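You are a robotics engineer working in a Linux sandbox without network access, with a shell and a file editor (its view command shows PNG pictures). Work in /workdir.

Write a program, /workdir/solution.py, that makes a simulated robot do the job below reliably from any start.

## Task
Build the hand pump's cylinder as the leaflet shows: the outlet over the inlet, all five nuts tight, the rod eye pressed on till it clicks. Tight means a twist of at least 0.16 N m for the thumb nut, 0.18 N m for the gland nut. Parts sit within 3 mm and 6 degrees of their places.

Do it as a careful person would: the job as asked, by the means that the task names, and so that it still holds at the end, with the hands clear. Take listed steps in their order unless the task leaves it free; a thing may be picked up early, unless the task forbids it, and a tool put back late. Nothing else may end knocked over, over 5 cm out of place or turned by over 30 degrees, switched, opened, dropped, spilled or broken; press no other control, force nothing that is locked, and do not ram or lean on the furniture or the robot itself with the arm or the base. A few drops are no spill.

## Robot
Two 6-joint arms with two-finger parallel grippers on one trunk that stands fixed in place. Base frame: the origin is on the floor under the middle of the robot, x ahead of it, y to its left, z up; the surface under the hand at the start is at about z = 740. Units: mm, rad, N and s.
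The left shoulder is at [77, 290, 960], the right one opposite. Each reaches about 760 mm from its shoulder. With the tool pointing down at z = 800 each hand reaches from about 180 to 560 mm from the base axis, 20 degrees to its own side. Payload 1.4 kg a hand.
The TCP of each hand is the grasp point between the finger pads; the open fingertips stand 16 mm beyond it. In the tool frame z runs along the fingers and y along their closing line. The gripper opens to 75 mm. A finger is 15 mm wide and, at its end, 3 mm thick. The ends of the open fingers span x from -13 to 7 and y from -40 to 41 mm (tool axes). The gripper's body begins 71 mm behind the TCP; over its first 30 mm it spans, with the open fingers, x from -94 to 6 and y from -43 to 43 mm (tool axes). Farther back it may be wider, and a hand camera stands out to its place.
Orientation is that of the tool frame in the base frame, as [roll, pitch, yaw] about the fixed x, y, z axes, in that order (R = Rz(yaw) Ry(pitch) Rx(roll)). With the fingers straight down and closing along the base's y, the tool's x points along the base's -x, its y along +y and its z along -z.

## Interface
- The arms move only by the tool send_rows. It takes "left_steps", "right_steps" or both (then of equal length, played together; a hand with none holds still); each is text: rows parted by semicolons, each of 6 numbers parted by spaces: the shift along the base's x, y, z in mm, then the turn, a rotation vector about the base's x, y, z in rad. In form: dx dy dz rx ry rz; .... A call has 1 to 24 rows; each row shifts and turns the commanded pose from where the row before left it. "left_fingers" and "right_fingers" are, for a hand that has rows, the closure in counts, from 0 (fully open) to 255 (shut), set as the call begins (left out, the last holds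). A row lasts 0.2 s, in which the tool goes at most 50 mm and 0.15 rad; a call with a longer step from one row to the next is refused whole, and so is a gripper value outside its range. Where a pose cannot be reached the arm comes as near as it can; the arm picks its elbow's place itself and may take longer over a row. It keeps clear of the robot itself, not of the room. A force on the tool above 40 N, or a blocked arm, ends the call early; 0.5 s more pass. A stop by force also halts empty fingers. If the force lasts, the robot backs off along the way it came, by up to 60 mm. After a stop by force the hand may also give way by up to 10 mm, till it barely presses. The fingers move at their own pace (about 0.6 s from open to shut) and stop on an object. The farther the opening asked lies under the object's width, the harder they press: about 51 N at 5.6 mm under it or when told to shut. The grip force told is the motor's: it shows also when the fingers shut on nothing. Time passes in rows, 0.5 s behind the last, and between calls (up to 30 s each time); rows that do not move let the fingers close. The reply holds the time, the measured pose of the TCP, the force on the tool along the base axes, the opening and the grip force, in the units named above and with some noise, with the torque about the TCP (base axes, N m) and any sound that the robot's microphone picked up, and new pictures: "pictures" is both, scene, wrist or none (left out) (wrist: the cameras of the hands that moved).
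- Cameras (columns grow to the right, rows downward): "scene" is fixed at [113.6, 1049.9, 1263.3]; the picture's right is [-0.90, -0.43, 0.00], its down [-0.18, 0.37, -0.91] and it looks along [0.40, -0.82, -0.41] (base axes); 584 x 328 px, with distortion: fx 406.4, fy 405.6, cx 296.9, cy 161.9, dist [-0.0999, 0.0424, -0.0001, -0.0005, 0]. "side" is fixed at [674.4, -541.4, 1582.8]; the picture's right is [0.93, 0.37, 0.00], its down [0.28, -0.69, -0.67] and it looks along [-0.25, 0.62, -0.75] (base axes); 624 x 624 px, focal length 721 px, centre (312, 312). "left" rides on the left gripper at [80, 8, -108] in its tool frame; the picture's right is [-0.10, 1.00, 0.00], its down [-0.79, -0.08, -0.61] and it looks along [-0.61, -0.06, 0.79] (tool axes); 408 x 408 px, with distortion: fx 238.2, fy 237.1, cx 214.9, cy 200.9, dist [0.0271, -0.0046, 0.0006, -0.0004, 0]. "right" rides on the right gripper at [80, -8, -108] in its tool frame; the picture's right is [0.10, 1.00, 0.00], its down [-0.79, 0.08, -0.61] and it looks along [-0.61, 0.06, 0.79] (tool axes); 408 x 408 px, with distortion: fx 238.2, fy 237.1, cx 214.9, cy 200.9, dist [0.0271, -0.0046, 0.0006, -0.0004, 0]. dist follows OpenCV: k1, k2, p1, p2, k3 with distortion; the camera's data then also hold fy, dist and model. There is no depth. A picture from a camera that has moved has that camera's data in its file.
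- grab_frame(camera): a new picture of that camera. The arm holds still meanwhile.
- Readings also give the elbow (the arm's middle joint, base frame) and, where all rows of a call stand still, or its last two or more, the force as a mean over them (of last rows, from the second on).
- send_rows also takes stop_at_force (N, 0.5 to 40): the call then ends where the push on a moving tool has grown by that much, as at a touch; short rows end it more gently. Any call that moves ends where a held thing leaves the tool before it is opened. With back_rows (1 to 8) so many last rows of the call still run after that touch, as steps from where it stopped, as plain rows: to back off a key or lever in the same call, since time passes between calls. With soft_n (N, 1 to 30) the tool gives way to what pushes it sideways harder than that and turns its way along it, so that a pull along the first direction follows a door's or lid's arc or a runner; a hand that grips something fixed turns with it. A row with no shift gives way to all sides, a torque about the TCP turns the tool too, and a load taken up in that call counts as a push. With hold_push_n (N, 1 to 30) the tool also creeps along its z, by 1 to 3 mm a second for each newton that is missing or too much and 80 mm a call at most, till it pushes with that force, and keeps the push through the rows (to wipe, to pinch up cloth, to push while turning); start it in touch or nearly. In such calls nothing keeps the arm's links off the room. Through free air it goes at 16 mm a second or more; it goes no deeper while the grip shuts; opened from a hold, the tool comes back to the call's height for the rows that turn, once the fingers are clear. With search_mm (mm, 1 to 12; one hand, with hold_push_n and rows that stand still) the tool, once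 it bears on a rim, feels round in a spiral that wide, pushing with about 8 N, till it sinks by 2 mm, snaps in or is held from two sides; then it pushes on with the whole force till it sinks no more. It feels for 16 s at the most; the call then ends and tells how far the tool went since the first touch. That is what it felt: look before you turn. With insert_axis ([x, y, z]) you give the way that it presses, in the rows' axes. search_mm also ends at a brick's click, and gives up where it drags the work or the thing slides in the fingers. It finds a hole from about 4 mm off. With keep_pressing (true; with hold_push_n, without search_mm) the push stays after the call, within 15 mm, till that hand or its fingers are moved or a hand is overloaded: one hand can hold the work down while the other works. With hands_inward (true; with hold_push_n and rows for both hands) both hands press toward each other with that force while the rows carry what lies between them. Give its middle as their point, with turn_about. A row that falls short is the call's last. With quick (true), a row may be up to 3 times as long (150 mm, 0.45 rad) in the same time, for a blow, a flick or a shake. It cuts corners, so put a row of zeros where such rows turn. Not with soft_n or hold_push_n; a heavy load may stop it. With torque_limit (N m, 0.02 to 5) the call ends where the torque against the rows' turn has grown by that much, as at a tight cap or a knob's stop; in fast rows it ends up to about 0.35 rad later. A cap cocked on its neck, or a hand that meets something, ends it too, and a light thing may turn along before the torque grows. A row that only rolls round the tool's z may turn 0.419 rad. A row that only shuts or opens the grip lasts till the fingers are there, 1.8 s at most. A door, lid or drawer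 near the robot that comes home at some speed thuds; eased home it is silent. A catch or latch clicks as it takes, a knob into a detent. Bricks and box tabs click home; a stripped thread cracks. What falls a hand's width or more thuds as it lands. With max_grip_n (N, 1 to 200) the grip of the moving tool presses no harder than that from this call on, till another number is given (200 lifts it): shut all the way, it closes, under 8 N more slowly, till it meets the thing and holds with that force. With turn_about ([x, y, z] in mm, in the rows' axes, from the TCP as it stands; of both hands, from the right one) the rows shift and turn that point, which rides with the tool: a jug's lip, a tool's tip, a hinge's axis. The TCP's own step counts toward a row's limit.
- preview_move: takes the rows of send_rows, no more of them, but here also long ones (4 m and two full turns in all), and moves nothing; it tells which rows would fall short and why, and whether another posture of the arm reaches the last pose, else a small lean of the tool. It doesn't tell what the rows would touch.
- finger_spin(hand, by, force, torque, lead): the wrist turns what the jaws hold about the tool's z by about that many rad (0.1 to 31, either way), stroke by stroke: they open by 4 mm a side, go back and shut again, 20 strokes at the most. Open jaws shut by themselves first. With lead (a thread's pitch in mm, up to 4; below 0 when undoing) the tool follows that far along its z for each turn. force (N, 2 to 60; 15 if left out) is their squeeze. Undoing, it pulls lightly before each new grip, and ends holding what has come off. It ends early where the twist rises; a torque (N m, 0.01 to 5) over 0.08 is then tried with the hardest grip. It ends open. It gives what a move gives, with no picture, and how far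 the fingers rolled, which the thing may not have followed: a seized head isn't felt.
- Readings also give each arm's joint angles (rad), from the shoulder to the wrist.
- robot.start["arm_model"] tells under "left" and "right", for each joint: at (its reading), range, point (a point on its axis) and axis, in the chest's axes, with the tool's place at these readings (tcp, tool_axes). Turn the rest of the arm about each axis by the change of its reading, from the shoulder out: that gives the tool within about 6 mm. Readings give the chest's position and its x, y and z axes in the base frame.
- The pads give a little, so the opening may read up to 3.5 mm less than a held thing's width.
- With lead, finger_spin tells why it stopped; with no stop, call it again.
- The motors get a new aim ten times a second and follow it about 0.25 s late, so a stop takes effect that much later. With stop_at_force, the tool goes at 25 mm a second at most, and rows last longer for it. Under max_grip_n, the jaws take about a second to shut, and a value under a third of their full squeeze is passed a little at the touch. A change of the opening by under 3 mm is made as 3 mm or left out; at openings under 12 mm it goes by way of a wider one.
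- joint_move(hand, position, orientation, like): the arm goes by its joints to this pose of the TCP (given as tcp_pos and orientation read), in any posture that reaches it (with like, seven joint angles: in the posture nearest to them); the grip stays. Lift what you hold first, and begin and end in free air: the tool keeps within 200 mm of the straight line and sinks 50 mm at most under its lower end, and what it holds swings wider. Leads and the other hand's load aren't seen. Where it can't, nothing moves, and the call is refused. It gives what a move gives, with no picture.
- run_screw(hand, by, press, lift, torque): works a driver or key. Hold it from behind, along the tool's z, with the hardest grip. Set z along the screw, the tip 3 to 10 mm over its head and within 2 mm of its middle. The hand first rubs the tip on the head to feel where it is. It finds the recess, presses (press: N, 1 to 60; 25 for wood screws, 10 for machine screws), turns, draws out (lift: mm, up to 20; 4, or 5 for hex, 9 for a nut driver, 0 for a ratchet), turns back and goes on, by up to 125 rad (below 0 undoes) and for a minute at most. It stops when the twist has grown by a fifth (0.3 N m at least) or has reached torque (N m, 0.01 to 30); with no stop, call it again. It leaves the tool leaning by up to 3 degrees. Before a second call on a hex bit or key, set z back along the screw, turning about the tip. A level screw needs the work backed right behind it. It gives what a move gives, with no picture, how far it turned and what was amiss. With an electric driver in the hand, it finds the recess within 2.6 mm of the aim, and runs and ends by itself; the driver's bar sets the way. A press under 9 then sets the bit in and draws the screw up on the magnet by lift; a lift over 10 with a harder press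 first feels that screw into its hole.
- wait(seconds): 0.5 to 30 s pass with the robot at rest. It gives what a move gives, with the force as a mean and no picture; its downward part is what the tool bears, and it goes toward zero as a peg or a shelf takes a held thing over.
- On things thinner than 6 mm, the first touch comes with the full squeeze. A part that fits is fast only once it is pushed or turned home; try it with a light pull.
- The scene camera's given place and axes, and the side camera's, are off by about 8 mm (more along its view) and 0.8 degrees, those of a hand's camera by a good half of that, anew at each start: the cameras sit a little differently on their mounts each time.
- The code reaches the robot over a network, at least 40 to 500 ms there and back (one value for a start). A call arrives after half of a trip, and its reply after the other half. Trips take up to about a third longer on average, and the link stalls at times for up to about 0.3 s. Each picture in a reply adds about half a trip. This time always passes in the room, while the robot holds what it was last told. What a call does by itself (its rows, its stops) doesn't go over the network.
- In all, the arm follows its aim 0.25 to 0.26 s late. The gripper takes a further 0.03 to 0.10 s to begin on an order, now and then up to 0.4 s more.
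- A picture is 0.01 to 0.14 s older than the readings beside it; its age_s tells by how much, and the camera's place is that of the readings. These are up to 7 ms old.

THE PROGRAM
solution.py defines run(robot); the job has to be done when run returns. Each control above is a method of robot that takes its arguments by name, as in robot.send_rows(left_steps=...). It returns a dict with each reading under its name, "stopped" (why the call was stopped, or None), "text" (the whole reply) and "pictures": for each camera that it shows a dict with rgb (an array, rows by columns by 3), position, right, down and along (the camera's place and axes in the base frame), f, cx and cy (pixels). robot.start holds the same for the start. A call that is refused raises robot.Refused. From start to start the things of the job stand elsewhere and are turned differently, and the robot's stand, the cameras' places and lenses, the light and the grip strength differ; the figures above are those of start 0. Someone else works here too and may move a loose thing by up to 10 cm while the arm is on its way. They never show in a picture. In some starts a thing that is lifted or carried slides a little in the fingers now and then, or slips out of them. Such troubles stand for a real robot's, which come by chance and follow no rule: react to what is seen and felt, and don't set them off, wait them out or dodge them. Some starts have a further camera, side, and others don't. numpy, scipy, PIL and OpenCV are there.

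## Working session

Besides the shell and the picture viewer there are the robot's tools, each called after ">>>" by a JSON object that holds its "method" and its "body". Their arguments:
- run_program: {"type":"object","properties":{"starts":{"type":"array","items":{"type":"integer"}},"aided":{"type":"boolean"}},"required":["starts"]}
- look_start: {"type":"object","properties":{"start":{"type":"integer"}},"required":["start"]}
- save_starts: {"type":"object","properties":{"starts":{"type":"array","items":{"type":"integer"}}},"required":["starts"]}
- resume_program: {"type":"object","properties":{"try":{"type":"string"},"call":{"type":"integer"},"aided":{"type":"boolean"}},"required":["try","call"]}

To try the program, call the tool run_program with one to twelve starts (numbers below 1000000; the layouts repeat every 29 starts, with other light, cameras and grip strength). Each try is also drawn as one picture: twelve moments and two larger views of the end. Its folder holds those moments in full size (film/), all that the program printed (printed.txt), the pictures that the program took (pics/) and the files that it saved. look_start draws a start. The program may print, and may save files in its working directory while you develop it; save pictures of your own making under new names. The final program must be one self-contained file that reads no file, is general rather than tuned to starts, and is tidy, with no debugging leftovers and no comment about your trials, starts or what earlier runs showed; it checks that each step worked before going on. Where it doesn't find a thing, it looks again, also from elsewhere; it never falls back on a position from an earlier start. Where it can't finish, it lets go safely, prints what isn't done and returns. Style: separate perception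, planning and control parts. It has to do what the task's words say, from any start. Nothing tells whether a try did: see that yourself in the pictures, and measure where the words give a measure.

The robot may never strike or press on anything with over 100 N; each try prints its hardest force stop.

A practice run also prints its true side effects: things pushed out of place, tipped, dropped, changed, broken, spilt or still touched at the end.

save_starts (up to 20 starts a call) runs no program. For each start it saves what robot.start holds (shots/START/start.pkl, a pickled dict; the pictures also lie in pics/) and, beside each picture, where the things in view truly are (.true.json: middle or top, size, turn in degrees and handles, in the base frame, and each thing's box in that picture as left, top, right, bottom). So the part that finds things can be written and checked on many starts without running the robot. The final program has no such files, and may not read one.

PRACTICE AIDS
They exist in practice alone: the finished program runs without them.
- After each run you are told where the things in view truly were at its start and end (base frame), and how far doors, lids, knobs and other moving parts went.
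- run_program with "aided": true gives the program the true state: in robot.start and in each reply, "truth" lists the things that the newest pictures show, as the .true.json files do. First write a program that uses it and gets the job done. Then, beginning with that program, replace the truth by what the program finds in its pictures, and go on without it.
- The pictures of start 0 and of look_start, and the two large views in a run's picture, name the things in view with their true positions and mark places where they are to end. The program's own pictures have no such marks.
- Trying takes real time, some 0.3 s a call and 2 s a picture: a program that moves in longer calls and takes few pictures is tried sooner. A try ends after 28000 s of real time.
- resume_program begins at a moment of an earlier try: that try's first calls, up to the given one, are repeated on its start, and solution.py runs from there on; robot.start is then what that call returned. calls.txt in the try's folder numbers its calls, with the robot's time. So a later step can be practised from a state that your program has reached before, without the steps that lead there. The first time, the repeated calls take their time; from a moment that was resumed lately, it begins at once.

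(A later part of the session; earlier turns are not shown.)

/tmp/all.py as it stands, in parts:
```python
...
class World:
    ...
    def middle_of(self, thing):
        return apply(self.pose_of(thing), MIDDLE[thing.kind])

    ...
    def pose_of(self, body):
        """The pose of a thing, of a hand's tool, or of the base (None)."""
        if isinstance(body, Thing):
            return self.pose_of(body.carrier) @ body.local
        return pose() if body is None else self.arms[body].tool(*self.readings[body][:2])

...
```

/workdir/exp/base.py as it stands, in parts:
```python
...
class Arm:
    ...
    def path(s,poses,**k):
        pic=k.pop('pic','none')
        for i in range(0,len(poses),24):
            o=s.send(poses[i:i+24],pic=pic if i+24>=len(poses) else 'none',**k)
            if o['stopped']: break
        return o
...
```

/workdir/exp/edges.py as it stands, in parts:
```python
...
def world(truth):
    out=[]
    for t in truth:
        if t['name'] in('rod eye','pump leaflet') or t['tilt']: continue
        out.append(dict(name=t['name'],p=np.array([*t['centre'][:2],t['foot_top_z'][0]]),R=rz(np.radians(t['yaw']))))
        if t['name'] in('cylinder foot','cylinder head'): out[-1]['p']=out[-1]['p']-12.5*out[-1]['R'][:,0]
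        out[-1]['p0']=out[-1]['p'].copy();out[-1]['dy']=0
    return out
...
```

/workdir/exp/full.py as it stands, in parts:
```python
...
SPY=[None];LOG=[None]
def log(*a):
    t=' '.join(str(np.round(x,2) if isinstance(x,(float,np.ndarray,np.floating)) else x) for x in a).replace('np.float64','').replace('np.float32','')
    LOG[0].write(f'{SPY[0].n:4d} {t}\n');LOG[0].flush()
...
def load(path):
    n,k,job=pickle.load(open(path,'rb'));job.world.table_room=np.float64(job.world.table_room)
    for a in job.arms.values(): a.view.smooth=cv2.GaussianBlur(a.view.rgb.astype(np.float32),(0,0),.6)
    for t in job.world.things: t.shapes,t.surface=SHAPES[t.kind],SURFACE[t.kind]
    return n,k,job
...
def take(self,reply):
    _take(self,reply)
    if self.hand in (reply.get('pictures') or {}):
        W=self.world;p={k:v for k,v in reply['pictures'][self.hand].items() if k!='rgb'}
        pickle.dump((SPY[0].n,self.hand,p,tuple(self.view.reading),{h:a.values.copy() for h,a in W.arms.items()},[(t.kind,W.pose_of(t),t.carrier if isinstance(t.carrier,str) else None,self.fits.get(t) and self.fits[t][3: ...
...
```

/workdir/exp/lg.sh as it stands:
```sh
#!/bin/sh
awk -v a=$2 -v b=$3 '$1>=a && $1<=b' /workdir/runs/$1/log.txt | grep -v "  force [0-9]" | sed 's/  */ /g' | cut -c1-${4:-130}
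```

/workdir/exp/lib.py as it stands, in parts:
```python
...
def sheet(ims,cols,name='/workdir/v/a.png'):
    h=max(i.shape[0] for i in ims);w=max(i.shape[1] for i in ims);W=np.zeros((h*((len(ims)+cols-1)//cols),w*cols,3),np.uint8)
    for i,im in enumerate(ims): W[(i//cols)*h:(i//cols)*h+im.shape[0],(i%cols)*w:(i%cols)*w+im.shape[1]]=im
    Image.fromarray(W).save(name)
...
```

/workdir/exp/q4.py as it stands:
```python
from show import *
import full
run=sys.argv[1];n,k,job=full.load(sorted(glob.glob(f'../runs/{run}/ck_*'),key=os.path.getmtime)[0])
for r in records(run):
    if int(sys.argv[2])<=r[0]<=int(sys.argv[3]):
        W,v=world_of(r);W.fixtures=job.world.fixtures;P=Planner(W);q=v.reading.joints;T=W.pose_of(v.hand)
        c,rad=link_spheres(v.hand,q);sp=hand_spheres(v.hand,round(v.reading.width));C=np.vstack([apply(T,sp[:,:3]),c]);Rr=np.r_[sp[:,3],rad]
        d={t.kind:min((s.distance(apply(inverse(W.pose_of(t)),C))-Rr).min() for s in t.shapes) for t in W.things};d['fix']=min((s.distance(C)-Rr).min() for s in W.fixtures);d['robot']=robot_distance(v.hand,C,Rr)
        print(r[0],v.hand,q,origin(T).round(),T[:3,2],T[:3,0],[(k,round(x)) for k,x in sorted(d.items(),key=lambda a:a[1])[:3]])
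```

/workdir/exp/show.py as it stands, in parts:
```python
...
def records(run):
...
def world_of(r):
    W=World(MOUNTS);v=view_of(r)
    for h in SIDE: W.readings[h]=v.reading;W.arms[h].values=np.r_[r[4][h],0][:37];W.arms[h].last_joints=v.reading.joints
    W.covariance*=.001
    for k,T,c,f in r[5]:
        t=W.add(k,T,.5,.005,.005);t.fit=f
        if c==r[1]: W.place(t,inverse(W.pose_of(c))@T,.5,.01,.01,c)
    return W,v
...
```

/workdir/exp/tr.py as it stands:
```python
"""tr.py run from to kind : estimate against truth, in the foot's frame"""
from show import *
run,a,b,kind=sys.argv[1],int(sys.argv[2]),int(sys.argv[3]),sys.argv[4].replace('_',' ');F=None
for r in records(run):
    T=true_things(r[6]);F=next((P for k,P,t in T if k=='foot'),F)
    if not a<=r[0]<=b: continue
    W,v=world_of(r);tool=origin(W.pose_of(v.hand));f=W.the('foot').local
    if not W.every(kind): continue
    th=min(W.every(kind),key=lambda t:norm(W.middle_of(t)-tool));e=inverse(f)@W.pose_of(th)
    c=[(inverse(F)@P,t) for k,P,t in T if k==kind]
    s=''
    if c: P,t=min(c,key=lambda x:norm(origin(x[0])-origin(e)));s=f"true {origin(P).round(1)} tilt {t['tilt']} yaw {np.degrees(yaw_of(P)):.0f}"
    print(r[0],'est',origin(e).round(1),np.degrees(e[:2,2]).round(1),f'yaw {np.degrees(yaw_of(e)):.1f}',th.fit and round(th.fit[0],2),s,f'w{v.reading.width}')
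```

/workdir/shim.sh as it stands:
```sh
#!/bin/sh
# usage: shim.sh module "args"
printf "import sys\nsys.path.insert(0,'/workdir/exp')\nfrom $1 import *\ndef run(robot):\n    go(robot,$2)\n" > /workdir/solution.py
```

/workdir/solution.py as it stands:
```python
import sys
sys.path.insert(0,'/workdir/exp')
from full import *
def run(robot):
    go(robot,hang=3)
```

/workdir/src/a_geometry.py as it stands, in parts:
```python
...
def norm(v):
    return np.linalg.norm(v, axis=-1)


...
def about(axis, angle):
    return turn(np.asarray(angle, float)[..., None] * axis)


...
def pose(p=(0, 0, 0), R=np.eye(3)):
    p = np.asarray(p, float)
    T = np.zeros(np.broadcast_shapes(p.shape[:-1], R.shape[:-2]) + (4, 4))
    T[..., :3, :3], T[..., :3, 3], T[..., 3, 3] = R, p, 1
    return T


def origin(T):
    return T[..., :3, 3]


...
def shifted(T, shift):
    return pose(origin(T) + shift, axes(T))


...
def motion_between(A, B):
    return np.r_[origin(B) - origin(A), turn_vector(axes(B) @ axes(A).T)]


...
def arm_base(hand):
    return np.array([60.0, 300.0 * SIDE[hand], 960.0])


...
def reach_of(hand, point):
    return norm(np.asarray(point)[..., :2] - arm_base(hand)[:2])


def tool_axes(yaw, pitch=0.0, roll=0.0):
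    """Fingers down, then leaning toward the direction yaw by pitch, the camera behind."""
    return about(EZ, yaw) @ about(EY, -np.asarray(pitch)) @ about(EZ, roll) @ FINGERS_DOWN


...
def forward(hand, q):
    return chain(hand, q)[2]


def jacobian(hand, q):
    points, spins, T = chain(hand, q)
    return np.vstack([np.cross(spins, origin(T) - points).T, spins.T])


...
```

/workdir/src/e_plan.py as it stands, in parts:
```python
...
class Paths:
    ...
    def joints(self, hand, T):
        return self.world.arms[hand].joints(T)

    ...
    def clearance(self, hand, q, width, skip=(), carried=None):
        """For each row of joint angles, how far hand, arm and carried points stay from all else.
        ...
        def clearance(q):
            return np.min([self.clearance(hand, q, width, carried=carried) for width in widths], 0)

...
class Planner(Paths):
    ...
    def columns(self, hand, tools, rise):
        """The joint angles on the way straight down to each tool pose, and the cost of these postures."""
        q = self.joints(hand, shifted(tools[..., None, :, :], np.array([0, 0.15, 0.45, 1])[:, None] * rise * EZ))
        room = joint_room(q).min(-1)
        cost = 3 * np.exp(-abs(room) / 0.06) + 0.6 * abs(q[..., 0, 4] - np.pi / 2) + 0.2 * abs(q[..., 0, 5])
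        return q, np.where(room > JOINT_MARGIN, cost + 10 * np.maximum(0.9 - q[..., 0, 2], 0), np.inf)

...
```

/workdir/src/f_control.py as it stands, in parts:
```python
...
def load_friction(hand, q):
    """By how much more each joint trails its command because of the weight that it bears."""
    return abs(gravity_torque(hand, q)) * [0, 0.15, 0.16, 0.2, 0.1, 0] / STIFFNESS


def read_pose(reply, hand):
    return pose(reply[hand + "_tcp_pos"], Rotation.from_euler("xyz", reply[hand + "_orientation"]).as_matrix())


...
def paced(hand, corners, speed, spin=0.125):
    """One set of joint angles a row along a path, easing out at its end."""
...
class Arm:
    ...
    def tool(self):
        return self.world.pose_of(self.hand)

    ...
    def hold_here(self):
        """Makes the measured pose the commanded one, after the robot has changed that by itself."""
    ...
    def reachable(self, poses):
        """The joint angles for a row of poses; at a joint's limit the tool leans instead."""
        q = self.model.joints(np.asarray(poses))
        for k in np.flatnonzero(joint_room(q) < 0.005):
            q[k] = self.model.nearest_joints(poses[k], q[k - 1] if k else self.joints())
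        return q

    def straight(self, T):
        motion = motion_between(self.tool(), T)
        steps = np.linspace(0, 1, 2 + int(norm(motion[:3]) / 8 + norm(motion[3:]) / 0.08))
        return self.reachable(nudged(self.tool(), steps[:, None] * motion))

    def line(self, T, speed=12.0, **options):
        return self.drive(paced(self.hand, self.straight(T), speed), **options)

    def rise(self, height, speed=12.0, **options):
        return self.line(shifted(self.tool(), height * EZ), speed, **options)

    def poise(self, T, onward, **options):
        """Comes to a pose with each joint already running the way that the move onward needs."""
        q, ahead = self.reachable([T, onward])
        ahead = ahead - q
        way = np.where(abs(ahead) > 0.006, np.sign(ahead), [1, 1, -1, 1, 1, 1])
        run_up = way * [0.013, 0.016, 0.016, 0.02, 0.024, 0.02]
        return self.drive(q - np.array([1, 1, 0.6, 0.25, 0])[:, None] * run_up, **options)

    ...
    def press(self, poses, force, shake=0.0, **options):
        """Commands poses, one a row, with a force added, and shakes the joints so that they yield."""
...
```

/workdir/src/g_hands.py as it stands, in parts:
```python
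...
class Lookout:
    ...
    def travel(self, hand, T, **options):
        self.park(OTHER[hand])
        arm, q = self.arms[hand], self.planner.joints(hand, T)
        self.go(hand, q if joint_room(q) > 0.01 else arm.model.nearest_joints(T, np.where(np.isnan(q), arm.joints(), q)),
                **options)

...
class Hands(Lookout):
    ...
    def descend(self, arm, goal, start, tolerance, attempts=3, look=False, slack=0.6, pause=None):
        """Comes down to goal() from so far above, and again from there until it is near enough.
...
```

```bash
cd /workdir/exp; export OMP_NUM_THREADS=1; cat > k2.py <<'E'
"""free-air descents with joint logs"""
from full import *
import full
REC=[]
_send=Arm.send
def send(self,commands,*a,**k):
    q0=self.world.readings[self.hand].joints.copy()
    o=_send(self,commands,*a,**k);REC.append(dict(hand=self.hand,q0=q0,cmd=np.array(commands),q=self.world.readings[self.hand].joints.copy(),lag=self.lag.copy(),way=self.way.copy(),lead=self.lead.copy(),true=self.joints().copy()));return o
Arm.send=send
_drive=Arm.drive
def drive(self,path,*a,**k):
    o=_drive(self,path,*a,**k);REC[-1]['path']=np.array(path);return o
Arm.drive=drive
def fresh(job):
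    for h,a in job.arms.items():
        a.aim=lib.read_pose(SPY[0].start,h);a.take({k:v for k,v in SPY[0].start.items() if k!='pictures'})
    job.parked=set()
def hook(job):
    fresh(job);R=np.random.default_rng(int(SPY[0].start['left_tcp_pos'][0]*10));W=job.world
    for hand in SIDE:
        n=0
        while n<9:
            yaw=R.uniform(-.9,.4)*SIDE[hand];r=R.uniform(300,640);T=pose(arm_base(hand)*[1,1,0]+r*about(EZ,yaw)@EX+785*EZ,tool_axes(yaw,R.uniform(-.5,.8),R.uniform(-1.2,1.2)))
            q,c=job.planner.columns(hand,T,45)
            if not np.isfinite(c) or job.planner.clearance(hand,q,45).min()<18: continue
            n+=1;log('pose',hand,r,q[0])
            job.travel(hand,shifted(T,32*EZ),opening=45);REC[-1]['new']=1
            job.descend(job.arms[hand],lambda:T,30,0.01,3,False,pause=16);job.arms[hand].rise(32)
    pickle.dump(REC,open('rec.pkl','wb'))
CK={}
def go(robot,x=0):
    p=robot.start['left_tcp_pos']
    for d in sorted(glob.glob('/workdir/runs/03[57]_start*')):
        if os.path.exists(d+'/views.pkl') and glob.glob(d+'/ck_*'):
            r=pickle.load(open(d+'/views.pkl','rb'))
            if np.allclose(r[2]['position'],robot.start['pictures']['left']['position'],atol=.3) and abs(r[2]['f']-robot.start['pictures']['left']['f'])<.01:
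                return full.go(robot,min(glob.glob(d+'/ck_*'),key=os.path.getmtime),hook=hook)
    print('no ck')
E
cd ..; ./shim.sh k2 ""
```

```text
(no output)
```

>>> {"method": "run_program", "body": {"starts": [12,18], "aided": true}}

```text
start 12: the program ran to its end; ended at 378 s after 233 calls; force stops 0; side effects: none; picture: runs/038_start12/film.png
truly, at the start (base frame, mm): valve ball middle [649.0, -208.0, 749.0], turned -68.0 degrees; barrel seal middle [552.0, -1.0, 762.0], turned 14.0 degrees; clear barrel middle [415.0, 404.0, 797.0], turned -151.0 degrees; pump piston middle [266.0, 367.0, 821.0], turned -85.0 degrees; valve disc middle [574.0, -83.0, 762.0], turned 14.0 degrees; cylinder head middle [375.0, 263.0, 757.0], turned -149.0 degrees; gland seal middle [490.0, 0.0, 762.0], turned 14.0 degrees; rubber buffer middle [421.0, -102.0, 757.0], turned -73.0 degrees; thumb nut middle [642.0, -157.0, 750.0], turned 129.0 degrees; thumb nut middle [363.0, -75.0, 747.0], turned 111.0 degrees; thumb nut middle [675.0, -118.0, 747.0], turned -99.0 degrees; thumb nut middle [369.0, 88.0, 747.0], turned 6.0 degrees; gland nut middle [581.0, 238.0, 748.0], turned -49.0 degrees; rod eye middle [413.0, -12.0, 761.0], turned -58.0 degrees; parts board middle [512.0, -83.0, 752.0], turned -76.0 degrees; cylinder foot middle [477.0, 148.0, 824.0], turned -76.0 degrees
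truly, at the end (base frame, mm): valve ball middle [649.0, -208.0, 749.0], turned -68.0 degrees; barrel seal middle [552.0, -1.0, 762.0], turned 14.0 degrees; clear barrel middle [415.0, 404.0, 797.0], turned -151.0 degrees; pump piston middle [266.0, 367.0, 821.0], turned -85.0 degrees; valve disc middle [574.0, -83.0, 762.0], turned 14.0 degrees; cylinder head middle [375.0, 263.0, 757.0], turned -149.0 degrees; gland seal middle [490.0, 0.0, 762.0], turned 14.0 degrees; rubber buffer middle [421.0, -102.0, 757.0], turned -73.0 degrees; thumb nut middle [642.0, -157.0, 750.0], turned 129.0 degrees; thumb nut middle [363.0, -75.0, 747.0], turned 111.0 degrees; thumb nut middle [675.0, -118.0, 747.0], turned -99.0 degrees; thumb nut middle [369.0, 88.0, 747.0], turned 6.0 degrees; gland nut middle [661.0, 255.0, 748.0], turned -49.0 degrees; rod eye middle [413.0, -12.0, 761.0], turned -58.0 degrees; parts board middle [512.0, -83.0, 752.0], turned -76.0 degrees; cylinder foot middle [477.0, 148.0, 824.0], turned -76.0 degrees
 t=378.0 pics=0 real=368 cpu=10 mem=147

start 18: the program ran to its end; ended at 372 s after 232 calls; force stops 0; side effects: none; picture: runs/038_start18/film.png
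truly, at the start (base frame, mm): valve ball middle [525.0, -157.0, 749.0], turned -167.0 degrees; barrel seal middle [481.0, -91.0, 762.0], turned -31.0 degrees; clear barrel middle [374.0, 132.0, 797.0], turned 89.0 degrees; pump piston middle [595.0, 178.0, 821.0], turned 21.0 degrees; valve disc middle [440.0, -165.0, 762.0], turned -31.0 degrees; cylinder head middle [652.0, 329.0, 757.0], turned -126.0 degrees; gland seal middle [437.0, -47.0, 762.0], turned -31.0 degrees; rubber buffer middle [427.0, -268.0, 752.0], turned -158.0 degrees; thumb nut middle [339.0, -275.0, 747.0], turned 128.0 degrees; thumb nut middle [219.0, -89.0, 747.0], turned 43.0 degrees; thumb nut middle [242.0, -184.0, 747.0], turned -156.0 degrees; thumb nut middle [563.0, -30.0, 747.0], turned 174.0 degrees; gland nut middle [267.0, -62.0, 748.0], turned -139.0 degrees; rod eye middle [592.0, -133.0, 749.0], turned -109.0 degrees; parts board middle [396.0, -121.0, 752.0], turned -121.0 degrees; cylinder foot middle [519.0, 64.0, 824.0], turned -121.0 degrees
truly, at the end (base frame, mm): valve ball middle [525.0, -157.0, 749.0], turned -167.0 degrees; barrel seal middle [481.0, -91.0, 762.0], turned -31.0 degrees; clear barrel middle [374.0, 132.0, 797.0], turned 89.0 degrees; pump piston middle [595.0, 178.0, 821.0], turned 21.0 degrees; valve disc middle [440.0, -165.0, 762.0], turned -31.0 degrees; cylinder head middle [652.0, 329.0, 757.0], turned -126.0 degrees; gland seal middle [437.0, -47.0, 762.0], turned -31.0 degrees; rubber buffer middle [427.0, -268.0, 752.0], turned -158.0 degrees; thumb nut middle [339.0, -275.0, 747.0], turned 128.0 degrees; thumb nut middle [219.0, -89.0, 747.0], turned 43.0 degrees; thumb nut middle [242.0, -184.0, 747.0], turned -156.0 degrees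; thumb nut middle [563.0, -30.0, 747.0], turned 174.0 degrees; gland nut middle [267.0, -62.0, 748.0], turned -139.0 degrees; rod eye middle [592.0, -133.0, 749.0], turned -109.0 degrees; parts board middle [396.0, -121.0, 752.0], turned -121.0 degrees; cylinder foot middle [519.0, 64.0, 824.0], turned -121.0 degrees
 t=371.6 pics=0 real=362 cpu=3 mem=131
```

```bash
cd /workdir/exp; export OMP_NUM_THREADS=1; cat > r1.py <<'E'
from lib import *
run=sys.argv[1];R=pickle.load(open(f'../runs/{run}/rec.pkl','rb'));g=-1;S={}
f=lambda v:' '.join(f'{x*1000:4.0f}' for x in v)
for r in R:
    g+='new' in r
    if 'path' not in r or g<0: continue
    e=r['true']-r['path'][-1];m=jacobian(r['hand'],r['q'])[:3]@e;dz=(forward(r['hand'],r['path'][-1])-forward(r['hand'],r['q0']))[2,3]
    if dz<-5 and 'new' not in r: S.setdefault(g,[r['hand'],round(reach_of(r['hand'],origin(forward(r['hand'],r['q']))))]).append(round(float(norm(m)),1))
    if str(g) in sys.argv[2:]: print(g,'go',f((r['path'][-1]-r['q0'])[:5]),'| err',f(e[:5]),'| lag',f(r['lag'][:5]),'| lead',f((r['cmd'][-1]-r['path'][-1])[:5]),m.round(1))
if len(sys.argv)<3:
    for g,s in S.items(): print(g,*s,end='; ')
E
python r1.py 038_start12; echo; python r1.py 038_start18
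```

```text
0 left 453 0.7 1.4 1.8 1.1 1.5 1.6; 1 left 458 1.9 1.7 2.0 1.0 0.8 1.6; 2 left 634 1.8 3.6 2.0 2.7 1.0 0.6; 3 left 579 2.0 2.0 0.9 1.8 2.4 1.0; 4 left 351 1.0 1.6 1.4 1.9 1.2 1.2; 5 left 316 1.5 0.6 1.9 1.3 1.4 0.4; 6 left 553 1.7 6.6 4.6 4.4 6.7; 7 left 498 1.3 1.3 0.9 0.7 1.7 1.9; 8 left 577 4.9 4.0 1.3 0.7 1.5; 9 right 365 0.9 0.6 1.5 0.4 1.4 0.8; 10 right 471 1.6 2.0 2.3 2.6 1.7 1.5; 11 right 314 1.3 0.7 1.0 0.6 0.9 2.2; 12 right 424 0.6 1.8 7.3 2.6 3.1 1.9 1.1; 13 right 465 0.9 0.9 1.5 2.1 1.0 1.0; 14 right 400 1.1 0.8 2.4 1.8 3.0 1.4; 15 right 547 2.4 3.8 4.0 2.0; 16 right 527 0.5 4.8 3.2 1.8 0.6 0.6; 17 right 371 1.2 1.3 2.0 1.1 1.8 2.3; 
0 left 491 0.7 0.8 0.5 0.8 0.8 0.6; 1 left 378 0.6 1.2 1.2 1.7 1.8 0.7; 2 left 503 0.4 0.4 0.8 0.6 0.8 1.5; 3 left 430 1.3 1.1 1.3 1.2 1.5 1.3; 4 left 484 0.3 1.3 0.2 0.6 1.1 0.5; 5 left 359 0.7 1.5 1.5 0.6 1.0 0.9; 6 left 452 1.1 3.5 0.5 2.9 1.0 1.3; 7 left 491 2.2 1.3 0.6 1.0 0.4 1.1; 8 left 315 1.0 1.4 0.8 1.2 2.4; 9 right 558 2.5 1.5 1.2 0.6 0.8 1.1; 10 right 423 0.8 1.6 1.4 0.7 0.8 1.0; 11 right 548 1.1 1.2 0.2 2.6 1.0 0.6 1.8; 12 right 335 2.0 2.3 1.1 1.2 1.3 1.2; 13 right 342 2.0 0.9 1.4 1.7 0.6 1.4; 14 right 322 1.6 1.8 0.6 1.3; 15 right 309 0.5 1.5 0.6 1.2 1.2 0.7; 16 right 487 1.5 1.4 2.5 1.3 1.8 1.9; 17 right 378 2.3 1.3 0.5 1.7 0.3 2.0; 
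```

```bash
cd /workdir/exp; export OMP_NUM_THREADS=1; python r1.py 038_start12 6 15 16 | cut -c1-150
```

```text
6 go -995 1060 -2078 1421  -93 | err    2   20  -44   27   -1 | lag   -7    8   27  -10   -9 | lead   -9   30  -17   17  -12 [ 1.8 -0.7  1. ]
6 go    2  -21   51  -34    3 | err    7   17  -21    7    3 | lag    4   11   36  -27   14 | lead   13   30   15  -21   19 [ 2.2 -2.9 -3.4]
6 go  -10  -12   62  -55   -5 | err   -1   -0    7   -8   -1 | lag   -5  -34   10  -15   -9 | lead   -9  -35   17  -23  -12 [-0.1  0.2 -1.6]
6 go    4   15   29  -42    3 | err   -1   13   -1   -4   -3 | lag   -4   14   15  -15   -7 | lead   -9   28   15  -21  -12 [-1.1  0.1 -6.5]
6 go    3  -25  -73   97    2 | err    0    9  -32   20   -0 | lag   -6  -43   15   -3  -10 | lead   -9  -35  -17   17  -12 [1.9 0.7 4. ]
6 go    5  -12   -2   11    6 | err    0    8  -12   -2    3 | lag    8   16   26  -16   13 | lead   12   25   15  -19   18 [ 1.9  1.  -0.8]
6 go   -4   -5   58  -49   -6 | err    6    2  -11    5   -3 | lag    3  -36   29  -23   -7 | lead   12  -35   18  -19  -12 [ 2.6 -3.3  1.8]
6 go   -2   -2  -49   53    2 | err    2    9  -26   15   -8 | lag    7  -43    8    2   -3 | lead   12  -35  -17   17  -12 [ 2.  -1.4  1.9]
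6 go  -17  -22   77  -50   11 | err   -0  -10   32  -16    0 | lag    8   32  -12   -4   15 | lead   12   23   20  -20   17 [-2.8 -0.6 -3.4]
6 go   -4   16   10  -32   -3 | err   -0   -8   30   -8    6 | lag    8   29  -10  -11   10 | lead   12   23   20  -20   17 [-5.1 -0.6 -4.3]
6 go   -3  -16  -98  114   -2 | err    0  -11   16  -12    3 | lag    8  -22  -32   26   13 | lead   12  -35  -15   15   17 [0.3 0.4 1.8]
15 go    1   74 -202 -444   -4 | err   -3   10  -22   11   -3 | lag   -3   15    4  -25   -7 | lead   -9   26  -19  -16  -12 [ 1.6 -1.8  0.8]
15 go    5   -9   27  -16    5 | err   -5    1    7   -3   -8 | lag   10   21    3  -14   18 | lead    8   23   11  -18   12 [-1.7 -1.  -2.8]
15 go    1   12   22  -40    6 | err    2   -6    6   -9    2 | lag    5   28    3   -7   11 | lead   10   23    8  -17   15 [1.5 0.3 1.8]
15 go   -5   25   21  -37   -4 | err    2   -8    4   -6    2 | lag    5   32    3   -8   11 | lead   10   25    7  -15   15 [1.8 0.2 3.3]
15 go   -2  -34  -58   92   -2 | err   -1   10  -13   11    2 | lag    7  -40   -3    4   11 | lead   10  -31  -16   16   15 [-0.7 -0.4 -1.7]
15 go   -5   -6   28  -19   -6 | err    4   14  -28   20   -2 | lag    4   12   34  -32   14 | lead   10   27    6  -13   15 [1.8 1.9 0.2]
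15 go   -6    0   56  -61   -1 | err   -7    6  -11   10    2 | lag   -1   20   17  -21   11 | lead   -9   27    6  -13   15 [-1.4 -3.7 -0.3]
15 go    1  -16  -28   44   -2 | err   -5    2   -4    3    2 | lag   -2  -34   -9    9   10 | lead   -9  -33  -14   13   15 [-0.7 -3.1  0.4]
15 go   19   -3    1   -3   -5 | err    5   -5    7   -4    3 | lag    3   32    1  -10   10 | lead   10   27    8  -16   15 [0.7 2.4 1.2]
15 go   -7   19   22  -38   -5 | err    2    4    0   -4    2 | lag   -7   25    6   -9  -11 | lead   -9   29    6  -14  -12 [ 0.5  0.7 -1.7]
15 go    4  -30  -74  104    3 | err   -0  -11   10   -9   -1 | lag   -5  -21  -23   21   -8 | lead   -9  -34  -13   12  -12 [0.7 0.  3.3]
16 go  137 -370  961 -1073   37 | err    6    4   -7    5    8 | lag    2  -30   12  -20    4 | lead    9  -27    5  -16   14 [ 1.2  1.7 -0.2]
16 go   -7    1    8  -10  -10 | err   -1   -4   -2   -2   -3 | lag    5   26    9  -14   13 | lead    8   23    7  -18   12 [1.7 0.  3.2]
16 go   -2   38   11  -41    1 | err   -1   -3    6   -7   -3 | lag    6   26    2   -9   14 | lead    8   24    8  -17   13 [-0.3  0.3  0.3]
16 go   -2   44    1  -41    1 | err   -1    2    7    1    1 | lag    6   22    1  -15   10 | lead    8   25    7  -15   13 [-3.1 -0.1 -3.6]
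16 go   -3  -78  -16   95   -2 | err    0    4   -4    5   -0 | lag    5  -30  -10   12   11 | lead    8  -28  -14   18   13 [-0.1  0.1 -1.3]
16 go   -1   -4  -17    5   -3 | err    5    2   -1    1   -0 | lag    2   21    9  -15   11 | lead    8   24    8  -15   13 [ 0.4  2.9 -1. ]
16 go   -6   31   11  -44   -2 | err    1    1    7   -2    1 | lag   -6   22    1  -13   10 | lead   -9   24    8  -16   13 [-2.1  0.6 -2.3]
16 go    2   40    1  -46   -3 | err    1   -3    0   11    7 | lag   -7   26    7  -25    5 | lead   -9   24    8  -15   13 [-1.8 -0.2  0. ]
16 go    3  -76  -18   95   -2 | err   -1    4   -1    1    8 | lag   -5  -32  -12   15    4 | lead   -9  -29  -13   17   13 [-0.8 -1.5 -1.3]
16 go    2    3    4  -20  -16 | err   -1   -3   -1    5   -5 | lag    5   27    9  -21   16 | lead    7   24    8  -18   13 [0.  0.4 0.9]
16 go   -2   37   10  -47    3 | err   -0   -0    1    0   -3 | lag    5   25    7  -18   15 | lead    8   26    8  -19   15 [-0.3  0.3 -0.4]
16 go   -2   41    6  -48    0 | err    2    2   -4    3    4 | lag    4   23   11  -21    9 | lead    8   26    8  -19   15 [ 0.4  0.3 -0.3]
16 go   -2  -81  -19  100   -2 | err   -1   -2   10  -10    1 | lag    6  -28  -22   25   11 | lead    8  -30  -13   17   15 [-1.4 -0.7 -0.8]
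```

```bash
cd /workdir/exp; export OMP_NUM_THREADS=1; cat > q10.py <<'E'
from show import *
import full
run=sys.argv[1];kind=sys.argv[4]
for r in records(run):
    if int(sys.argv[2])<=r[0]<=int(sys.argv[3]):
        W,v=world_of(r);q=v.reading.joints;T=W.pose_of(v.hand);t=W.the(kind)
        print(r[0],q[1:4].round(3),v.reading.slack.round(1),'read',origin(forward(v.hand,q)).round(1),'est',origin(T).round(1),W.middle_of(t).round(1))
for c in sorted(glob.glob(f'../runs/{run}/ck_*'),key=os.path.getmtime)[::5]:
    n,k,job=full.load(c);print(n,*[(a.lead*1000).round().astype(int).tolist() for a in job.arms.values()])
E
python q10.py 037_start12 107 127 ball; python q10.py 037_start18 1447 1469 eye
```

```text
107 [1.08 0.97 0.5 ] [-0.1  1.  -0.7 -1.  -0.9 -0.9] read [ 645.7 -197.9  800.3] est [ 639.8 -203.2  791.6] [ 645.2 -206.4  749.3]
109 [1.11 0.99 0.46] [-0.9  1.  -1.  -1.   0.6 -0.9] read [ 646.5 -204.1  782.9] est [ 639.3 -206.3  774.6] [ 645.2 -206.8  749.3]
110 [1.14 0.98 0.43] [-0.9  1.   1.  -1.  -1.  -0.8] read [ 646.5 -203.8  765.8] est [ 638.8 -206.9  758.1] [ 645.1 -206.9  749.4]
113 [1.11 0.96 0.47] [ 0.8  1.   0.9 -1.   1.   1. ] read [ 650.2 -202.2  787.7] est [ 643.2 -208.4  779.9] [ 645.  -207.   749.4]
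116 [1.11 1.   0.47] [ 0.8  1.   0.4 -1.   1.   1. ] read [ 643.  -203.   779.5] est [ 635.7 -208.9  772. ] [ 645.  -207.1  749.4]
119 [1.12 0.94 0.5 ] [ 0.6  1.   1.  -1.   0.8  1. ] read [ 648.4 -201.6  786.7] est [ 641.2 -207.6  779. ] [ 645.  -207.2  749.5]
120 [1.14 0.96 0.44] [ 0.5  1.   0.9 -1.  -1.  -0.9] read [ 651.9 -198.4  774.3] est [ 644.6 -204.8  766.5] [ 644.9 -207.3  749.5]
123 [1.11 0.98 0.46] [-0.5  1.   1.  -1.   1.   1. ] read [ 648.8 -208.1  782.2] est [ 640.7 -210.8  774.6] [ 644.8 -207.4  749.5]
124 [1.13 1.01 0.41] [-0.6  1.   0.9 -0.9  0.9 -1. ] read [ 649.9 -208.4  769.1] est [ 641.9 -211.1  761.5] [ 644.8 -207.5  749.6]
127 [1.11 1.01 0.45] [ 0.8  1.   0.8 -1.   0.9  1. ] read [ 643.5 -202.7  775.3] est [ 636.  -209.   767.8] [ 644.7 -207.5  749.6]
65 [[-6, -6, 0, -7, -11, -11], [6, -2, 0, 5, 10, 9]] [[-5, -9, -7, -8, -9, -9], [7, 4, -1, 14, 10, 11]]
289 [[-6, -6, -7, -11, -9, -10], [8, 2, 2, 7, 11, 13]] [[-4, -8, -4, -14, -8, -7], [4, 1, 1, 12, 7, 11]]
473 [[-4, -8, -5, -13, -10, -10], [8, 3, 4, 6, 11, 12]] [[-4, -8, -4, -14, -8, -7], [4, 1, 1, 12, 7, 11]]
840 [[-7, -8, -4, -21, -10, -39], [7, -2, 7, 6, 14, -14]] [[-4, -9, -1, -7, -9, -9], [5, 4, -1, 8, 12, 12]]
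1149 [[-2, 4, -40, 5, -21, -59], [22, 16, -12, 21, 26, -8]] [[-4, -17, 0, -7, -6, -4], [8, 4, 5, 13, 10, 17]]
1447 [ 0.83  1.58 -0.09] [ 0.9 -1.   0.7 -0.9  1.  -1. ] read [478.  -83.  797.7] est [472.4 -85.3 800.6] [473.2 -87.5 761.6]
122 [[-4, -6, -6, -14, -11, -13], [4, 2, 0, 9, 9, 12]] [[-6, -9, -5, -7, -12, -12], [6, 5, -2, 6, 13, 9]]
528 [[-5, -11, -1, -13, -13, -9], [5, 5, 1, 7, 13, 10]] [[-7, -6, -1, -10, -13, -11], [7, 1, 1, 9, 13, 11]]
702 [[-5, -11, -6, -11, -11, -10], [7, 3, 2, 7, 12, 11]] [[-7, -6, -1, -10, -13, -11], [7, 1, 1, 9, 13, 11]]
1070 [[-4, -11, 3, -25, -10, -28], [4, 2, 5, 1, 13, -26]] [[-8, -8, -4, -12, -12, -8], [8, 3, 4, 7, 14, 10]]
1306 [[-5, -25, 15, -43, -18, -36], [6, -16, 27, -13, 15, -44]] [[-8, -18, 1, -17, -11, -8], [11, -10, 22, 5, 16, 13]]
```

```bash
cd /workdir/exp; export OMP_NUM_THREADS=1; cat > k3.py <<'E'
from k2 import *
import k2
def settle(arm,T,amps):
    q=arm.reachable([T])[0];sw=((-1.0)**np.arange(len(amps))*amps)[:,None]*(SHAKE+load_friction(arm.hand,q))*[1,1,-1,1,1,1]
    arm.send(q+arm.lead.mean(0)+np.vstack([sw,0*sw[:1]]))
def hook(job):
    fresh(job);R=np.random.default_rng(int(SPY[0].start['left_tcp_pos'][0]*10));W=job.world;OUT=[]
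    for hand in SIDE:
        n=0;arm=job.arms[hand]
        while n<4:
            yaw=R.uniform(-.9,.4)*SIDE[hand];r=R.uniform(*[(300,400),(450,560),(560,640),(560,650)][n]);T=pose(arm_base(hand)*[1,1,0]+r*about(EZ,yaw)@EX+(785 if n else 920)*EZ,tool_axes(yaw,R.uniform(-.3,.8),R.uniform(-1.2,1.2)))
            q,c=job.planner.columns(hand,T,45)
            if not np.isfinite(c) or q[0,2]<.7 or job.planner.clearance(hand,q,45).min()<18: continue
            n+=1;job.travel(hand,shifted(T,32*EZ),opening=45);E={}
            def note(k): E.setdefault(k,[]).append(np.r_[(origin(arm.tool())-origin(T))@about(EZ,yaw),motion_between(T,arm.tool())[3:]*100])
            for rep in range(4):
                for s in 'ABC':
                    Tk=T=shifted(T,R.normal(0,.7,3))
                    arm.poise(shifted(T,22*EZ),T)
                    if s=='B': arm.drive(np.vstack([paced(hand,arm.straight(shifted(T,8*EZ)),6.0)[:-1],arm.reachable([shifted(T,z*EZ) for z in(8,6,4,2.5,1,0)])]))
                    else: arm.line(T,6.0)
                    note('slow' if s=='B' else 'line')
                    if s=='A': arm.line(T,6.0,free=False);note('again')
                    if s=='B': arm.press([T]*6,np.zeros(3),1.0);note('press')
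                    if s=='C': settle(arm,T,np.linspace(1.5,.6,10));note('ramp')
                    arm.rise(22)
            OUT.append((hand,r,q[0],E));pickle.dump(OUT,open('out.pkl','wb'))
        arm.hold_here();log('held',arm.lag*1000);arm.rise(30);log('up',arm.lag*1000);arm.rise(-20);log('down',arm.lag*1000)
k2.hook=hook
E
cd ..; ./shim.sh k3 ""
```

```text
(no output)
```

>>> {"method": "run_program", "body": {"starts": [18], "aided": true}}

```text
start 18: the program ran to its end; ended at 692 s after 401 calls; force stops 0; side effects: none; picture: runs/039_start18/film.png
truly, at the start (base frame, mm): valve ball middle [525.0, -157.0, 749.0], turned -167.0 degrees; barrel seal middle [481.0, -91.0, 762.0], turned -31.0 degrees; clear barrel middle [374.0, 132.0, 797.0], turned 89.0 degrees; pump piston middle [595.0, 178.0, 821.0], turned 21.0 degrees; valve disc middle [440.0, -165.0, 762.0], turned -31.0 degrees; cylinder head middle [652.0, 329.0, 757.0], turned -126.0 degrees; gland seal middle [437.0, -47.0, 762.0], turned -31.0 degrees; rubber buffer middle [427.0, -268.0, 752.0], turned -158.0 degrees; thumb nut middle [339.0, -275.0, 747.0], turned 128.0 degrees; thumb nut middle [219.0, -89.0, 747.0], turned 43.0 degrees; thumb nut middle [242.0, -184.0, 747.0], turned -156.0 degrees; thumb nut middle [563.0, -30.0, 747.0], turned 174.0 degrees; gland nut middle [267.0, -62.0, 748.0], turned -139.0 degrees; rod eye middle [592.0, -133.0, 749.0], turned -109.0 degrees; parts board middle [396.0, -121.0, 752.0], turned -121.0 degrees; cylinder foot middle [519.0, 64.0, 824.0], turned -121.0 degrees
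truly, at the end (base frame, mm): valve ball middle [525.0, -157.0, 749.0], turned -167.0 degrees; barrel seal middle [481.0, -91.0, 762.0], turned -31.0 degrees; clear barrel middle [374.0, 132.0, 797.0], turned 89.0 degrees; pump piston middle [595.0, 178.0, 821.0], turned 21.0 degrees; valve disc middle [440.0, -165.0, 762.0], turned -31.0 degrees; cylinder head middle [653.0, 326.0, 757.0], turned -85.0 degrees; gland seal middle [437.0, -47.0, 762.0], turned -31.0 degrees; rubber buffer middle [427.0, -268.0, 752.0], turned -158.0 degrees; thumb nut middle [339.0, -275.0, 747.0], turned 128.0 degrees; thumb nut middle [219.0, -89.0, 747.0], turned 43.0 degrees; thumb nut middle [242.0, -184.0, 747.0], turned -156.0 degrees; thumb nut middle [563.0, -30.0, 747.0], turned 174.0 degrees; gland nut middle [267.0, -62.0, 748.0], turned -139.0 degrees; rod eye middle [592.0, -133.0, 749.0], turned -109.0 degrees; parts board middle [396.0, -121.0, 752.0], turned -121.0 degrees; cylinder foot middle [519.0, 64.0, 824.0], turned -121.0 degrees
 t=692.4 pics=0 real=576 cpu=5 mem=133
```

```bash
cd /workdir/exp; export OMP_NUM_THREADS=1; cat > r2.py <<'E'
from lib import *
O=pickle.load(open(f'../runs/{sys.argv[1]}/out.pkl','rb'));A={}
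for h,r,q,E in O:
    print(h[0],round(r),q[2].round(2),end=' ')
    for k,e in E.items():
        e=np.array(e);A.setdefault(k,[]).append(np.r_[e.mean(0)[:3]**2,e.var(0,ddof=1)[:3],(e[:,3:]**2).mean(0)]);print(k,e.mean(0)[:3].round(1),norm(e.std(0,ddof=1)[:3]).round(1),end=' ')
    print()
for k,a in A.items(): print(k,np.sqrt(np.mean(a,0)))
E
python r2.py 039_start18 | sed 's/  */ /g'; grep -E "held|up|down" ../runs/039_start18/log.txt | cut -c1-100
```

```text
l 362 2.14 line [ 0.2 -0.4 0.2] 0.9 again [ 0.3 0.1 -0.6] 0.7 slow [0.2 0.4 0.3] 0.8 press [ 0.6 0.6 -1. ] 1.5 ramp [ 0.4 0. -1.8] 1.1 
l 532 0.94 line [ 0.3 -0.6 0.7] 1.4 again [-0.4 -0.5 -2. ] 3.3 slow [0.6 0.9 0.6] 2.2 press [ 0.4 0.1 -0.3] 2.4 ramp [-2.4 -0.5 -5.6] 1.4 
l 580 0.86 line [-0.1 -0. 1. ] 1.8 again [ 0.1 0.2 -1. ] 1.8 slow [0.3 0.6 1. ] 2.0 press [ 0.2 1.3 -0.4] 1.9 ramp [-1.9 0.6 -4.5] 3.9 
l 596 1.29 line [ 0.8 -0.2 2.5] 1.9 again [ 1.7 -0.4 2.7] 2.2 slow [1.1 0.2 2.4] 2.3 press [ 2. -0.2 2.9] 3.4 ramp [ 2.7 -0.8 3. ] 2.9 
r 354 1.98 line [-0.3 0.3 0. ] 1.2 again [ 0.5 0.4 -0.1] 0.8 slow [0.5 0. 0.6] 0.8 press [ 0.6 0.3 -0.6] 0.8 ramp [-0.4 -0.4 -3.2] 0.7 
r 542 0.83 line [-0.1 0.8 -0.1] 2.2 again [ 0.1 0.5 -1.5] 3.0 slow [0.3 0.8 0.8] 0.9 press [0.3 0.7 1.1] 3.5 ramp [-1.2 -0. -4.4] 1.9 
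r 560 1.54 line [-0.3 0.1 -0.5] 1.8 again [-0. -0. -0.8] 1.8 slow [0.6 0.1 0.2] 1.7 press [ 0.4 0.5 -0.2] 1.5 ramp [-2. -0.3 -5.1] 1.2 
r 600 1.18 line [-0.7 -0. -0.3] 2.8 again [-0.2 -0.3 -0.3] 1.8 slow [ 0.8 -0.2 1.6] 1.9 press [-1. -0.2 -0.5] 3.4 ramp [-2.9 0.1 -6.2] 3.1 
line [0.42 0.4 1.02 1.03 0.68 1.37 0.27 0.49 0.3 ]
again [0.65 0.35 1.41 1.15 0.77 1.58 0.26 0.49 0.28]
slow [0.62 0.51 1.17 0.7 0.86 1.29 0.22 0.43 0.36]
press [0.89 0.59 1.2 0.99 1.21 1.94 0.31 0.55 0.35]
ramp [1.95 0.42 4.44 1. 0.88 1.85 0.47 1.01 0.34]
 321 held [-1.05  0.53 -4.8   3.39 -0.52  0.01]
 322 up [ -3.81 -26.54 -24.29  22.81 -11.54   9.94]
 323 down [ -3.92  26.27   0.71 -10.64 -10.52   8.35]
 521 held [ 1.38 -4.18  3.62 -6.19  1.23  1.26]
 522 up [  8.13 -36.29 -10.63  12.69  17.76  11.05]
 523 down [  5.22  24.99  10.02 -15.13   9.03  10.47]
```

```bash
cd /workdir/exp; export OMP_NUM_THREADS=1; f(){ ./lg.sh $1 $2 $3 150 | grep -v "spot\|large\|fits\|surprise" | cut -c1-105; echo; }; f 037_start14 155 164 | head -8; python q4.py 037_start14 160 164;  f 037_start19 394 440; python show.py 037_start19 396:barrel_seal:50 435:barrel_seal:50; cp ../v/a.png ../v/b.png;  python show.py 037_start18 1351:eye:50 1356:eye:50 1417:eye:50 1225:buffer:50; python - <<'E'
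from lib import *
sheet([np.array(Image.open(f'../v/{n}.png')) for n in 'ab'],1)
E
python tr.py 037_start18 1336 1420 eye | sed -n '1p;8,11p;$p'
```

```text
 156 miss [-0.19 -0.16 0.85] 0
 157 width 17.4
 158 held ((0.82), (1.1), 26) [ 0.45 -0.26 0.18 -0. -0. 0. ] 17.4
 162 miss [-1.1 0.54 -1.01] 0
 164 released None [ 0. 0. 23.]
 164 !! no clear path for the left arm.
 164 !! no ball was found.
 164 !! no ball was found.
160 left [ 0.93  0.73  2.    0.69  2.44 -1.08] [355. 169. 820.] [ 0.5   0.63 -0.59] [0.35 0.47 0.81] [('ball', -1), ('foot', 4), ('robot', 41)]
162 left [ 0.93  0.78  2.    0.64  2.44 -1.08] [355. 170. 804.] [ 0.5   0.64 -0.59] [0.36 0.47 0.81] [('ball', -1), ('foot', 3), ('robot', 42)]
164 left [ 0.92  0.44  1.92  1.06  2.46 -1.09] [356. 169. 933.] [ 0.51  0.64 -0.58] [0.35 0.46 0.82] [('foot', 10), ('robot', 71), ('ball', 137)]
 394 sits None [ 0. 0. 23.]
 394 ===== 1 fit ('barrel seal',) 1570.4
 394 move barrel seal right [ 8.08 10. 0.4 ] from [ 541.86 -128.93 760.02] 0 to [334. -96. 740.]
 396 moved foot [13.87 -4.9 0.56 0. -0. -0.02] 0.14 0.74 0.39
 396 hover barrel seal ((0.29), (11.6), 136)
 396 !! the barrel seal is not where it was.
 397 moved foot [-14.65 6.89 1.47 0. 0. 0.02] 0.24 2.71 0.67
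 434 move barrel seal right [ 8.13 10. 0.44] from [ 542.86 -129.59 759.41] 0 to [334. -96. 740.]
 435 moved foot [12.54 -5.43 1.78 0.01 -0.01 -0.03] 0.26 16.51 0.4
 435 hover barrel seal ((0.3), (8.6), 149)
 435 !! the barrel seal is not where it was.
 435 gone buffer
 435 gone gland seal
 437 moved foot [-11.68 3.13 -1.28 -0.01 0.01 0.01] 0.39 15.06 0.79

1336 est [ 58.8 335.1   5.8] [53.8 19.7] yaw -57.0 0.74 true [ 74.4 338.3   0. ] tilt 90 yaw 20 w39.0
1351 est [ 54.3 333.3  40.9] [53.5 20.4] yaw -118.2 0.66 true [ 71.4 337.2  34. ] tilt 91 yaw -57 w16.9
1352 est [128.7 241.3  46.5] [ -6.3 -56.9] yaw -40.0 0.71 true [124.7 222.1  39. ] tilt 90 yaw 171 w16.9
1356 est [119.8 245.1  19.4] [ -6. -57.] yaw -111.6 0.26 true [110.1 218.    6. ] tilt 104 yaw -173 w27.9
1417 est [111.4 234.1  23.7] [  3. -56.] yaw 7.2 0.64 true [110.1 218.    6. ] tilt 104 yaw -173 w38.7
1417 est [111.4 234.1  23.7] [  3. -56.] yaw 7.2 0.64 true [110.1 218.    6. ] tilt 104 yaw -173 w38.7
```

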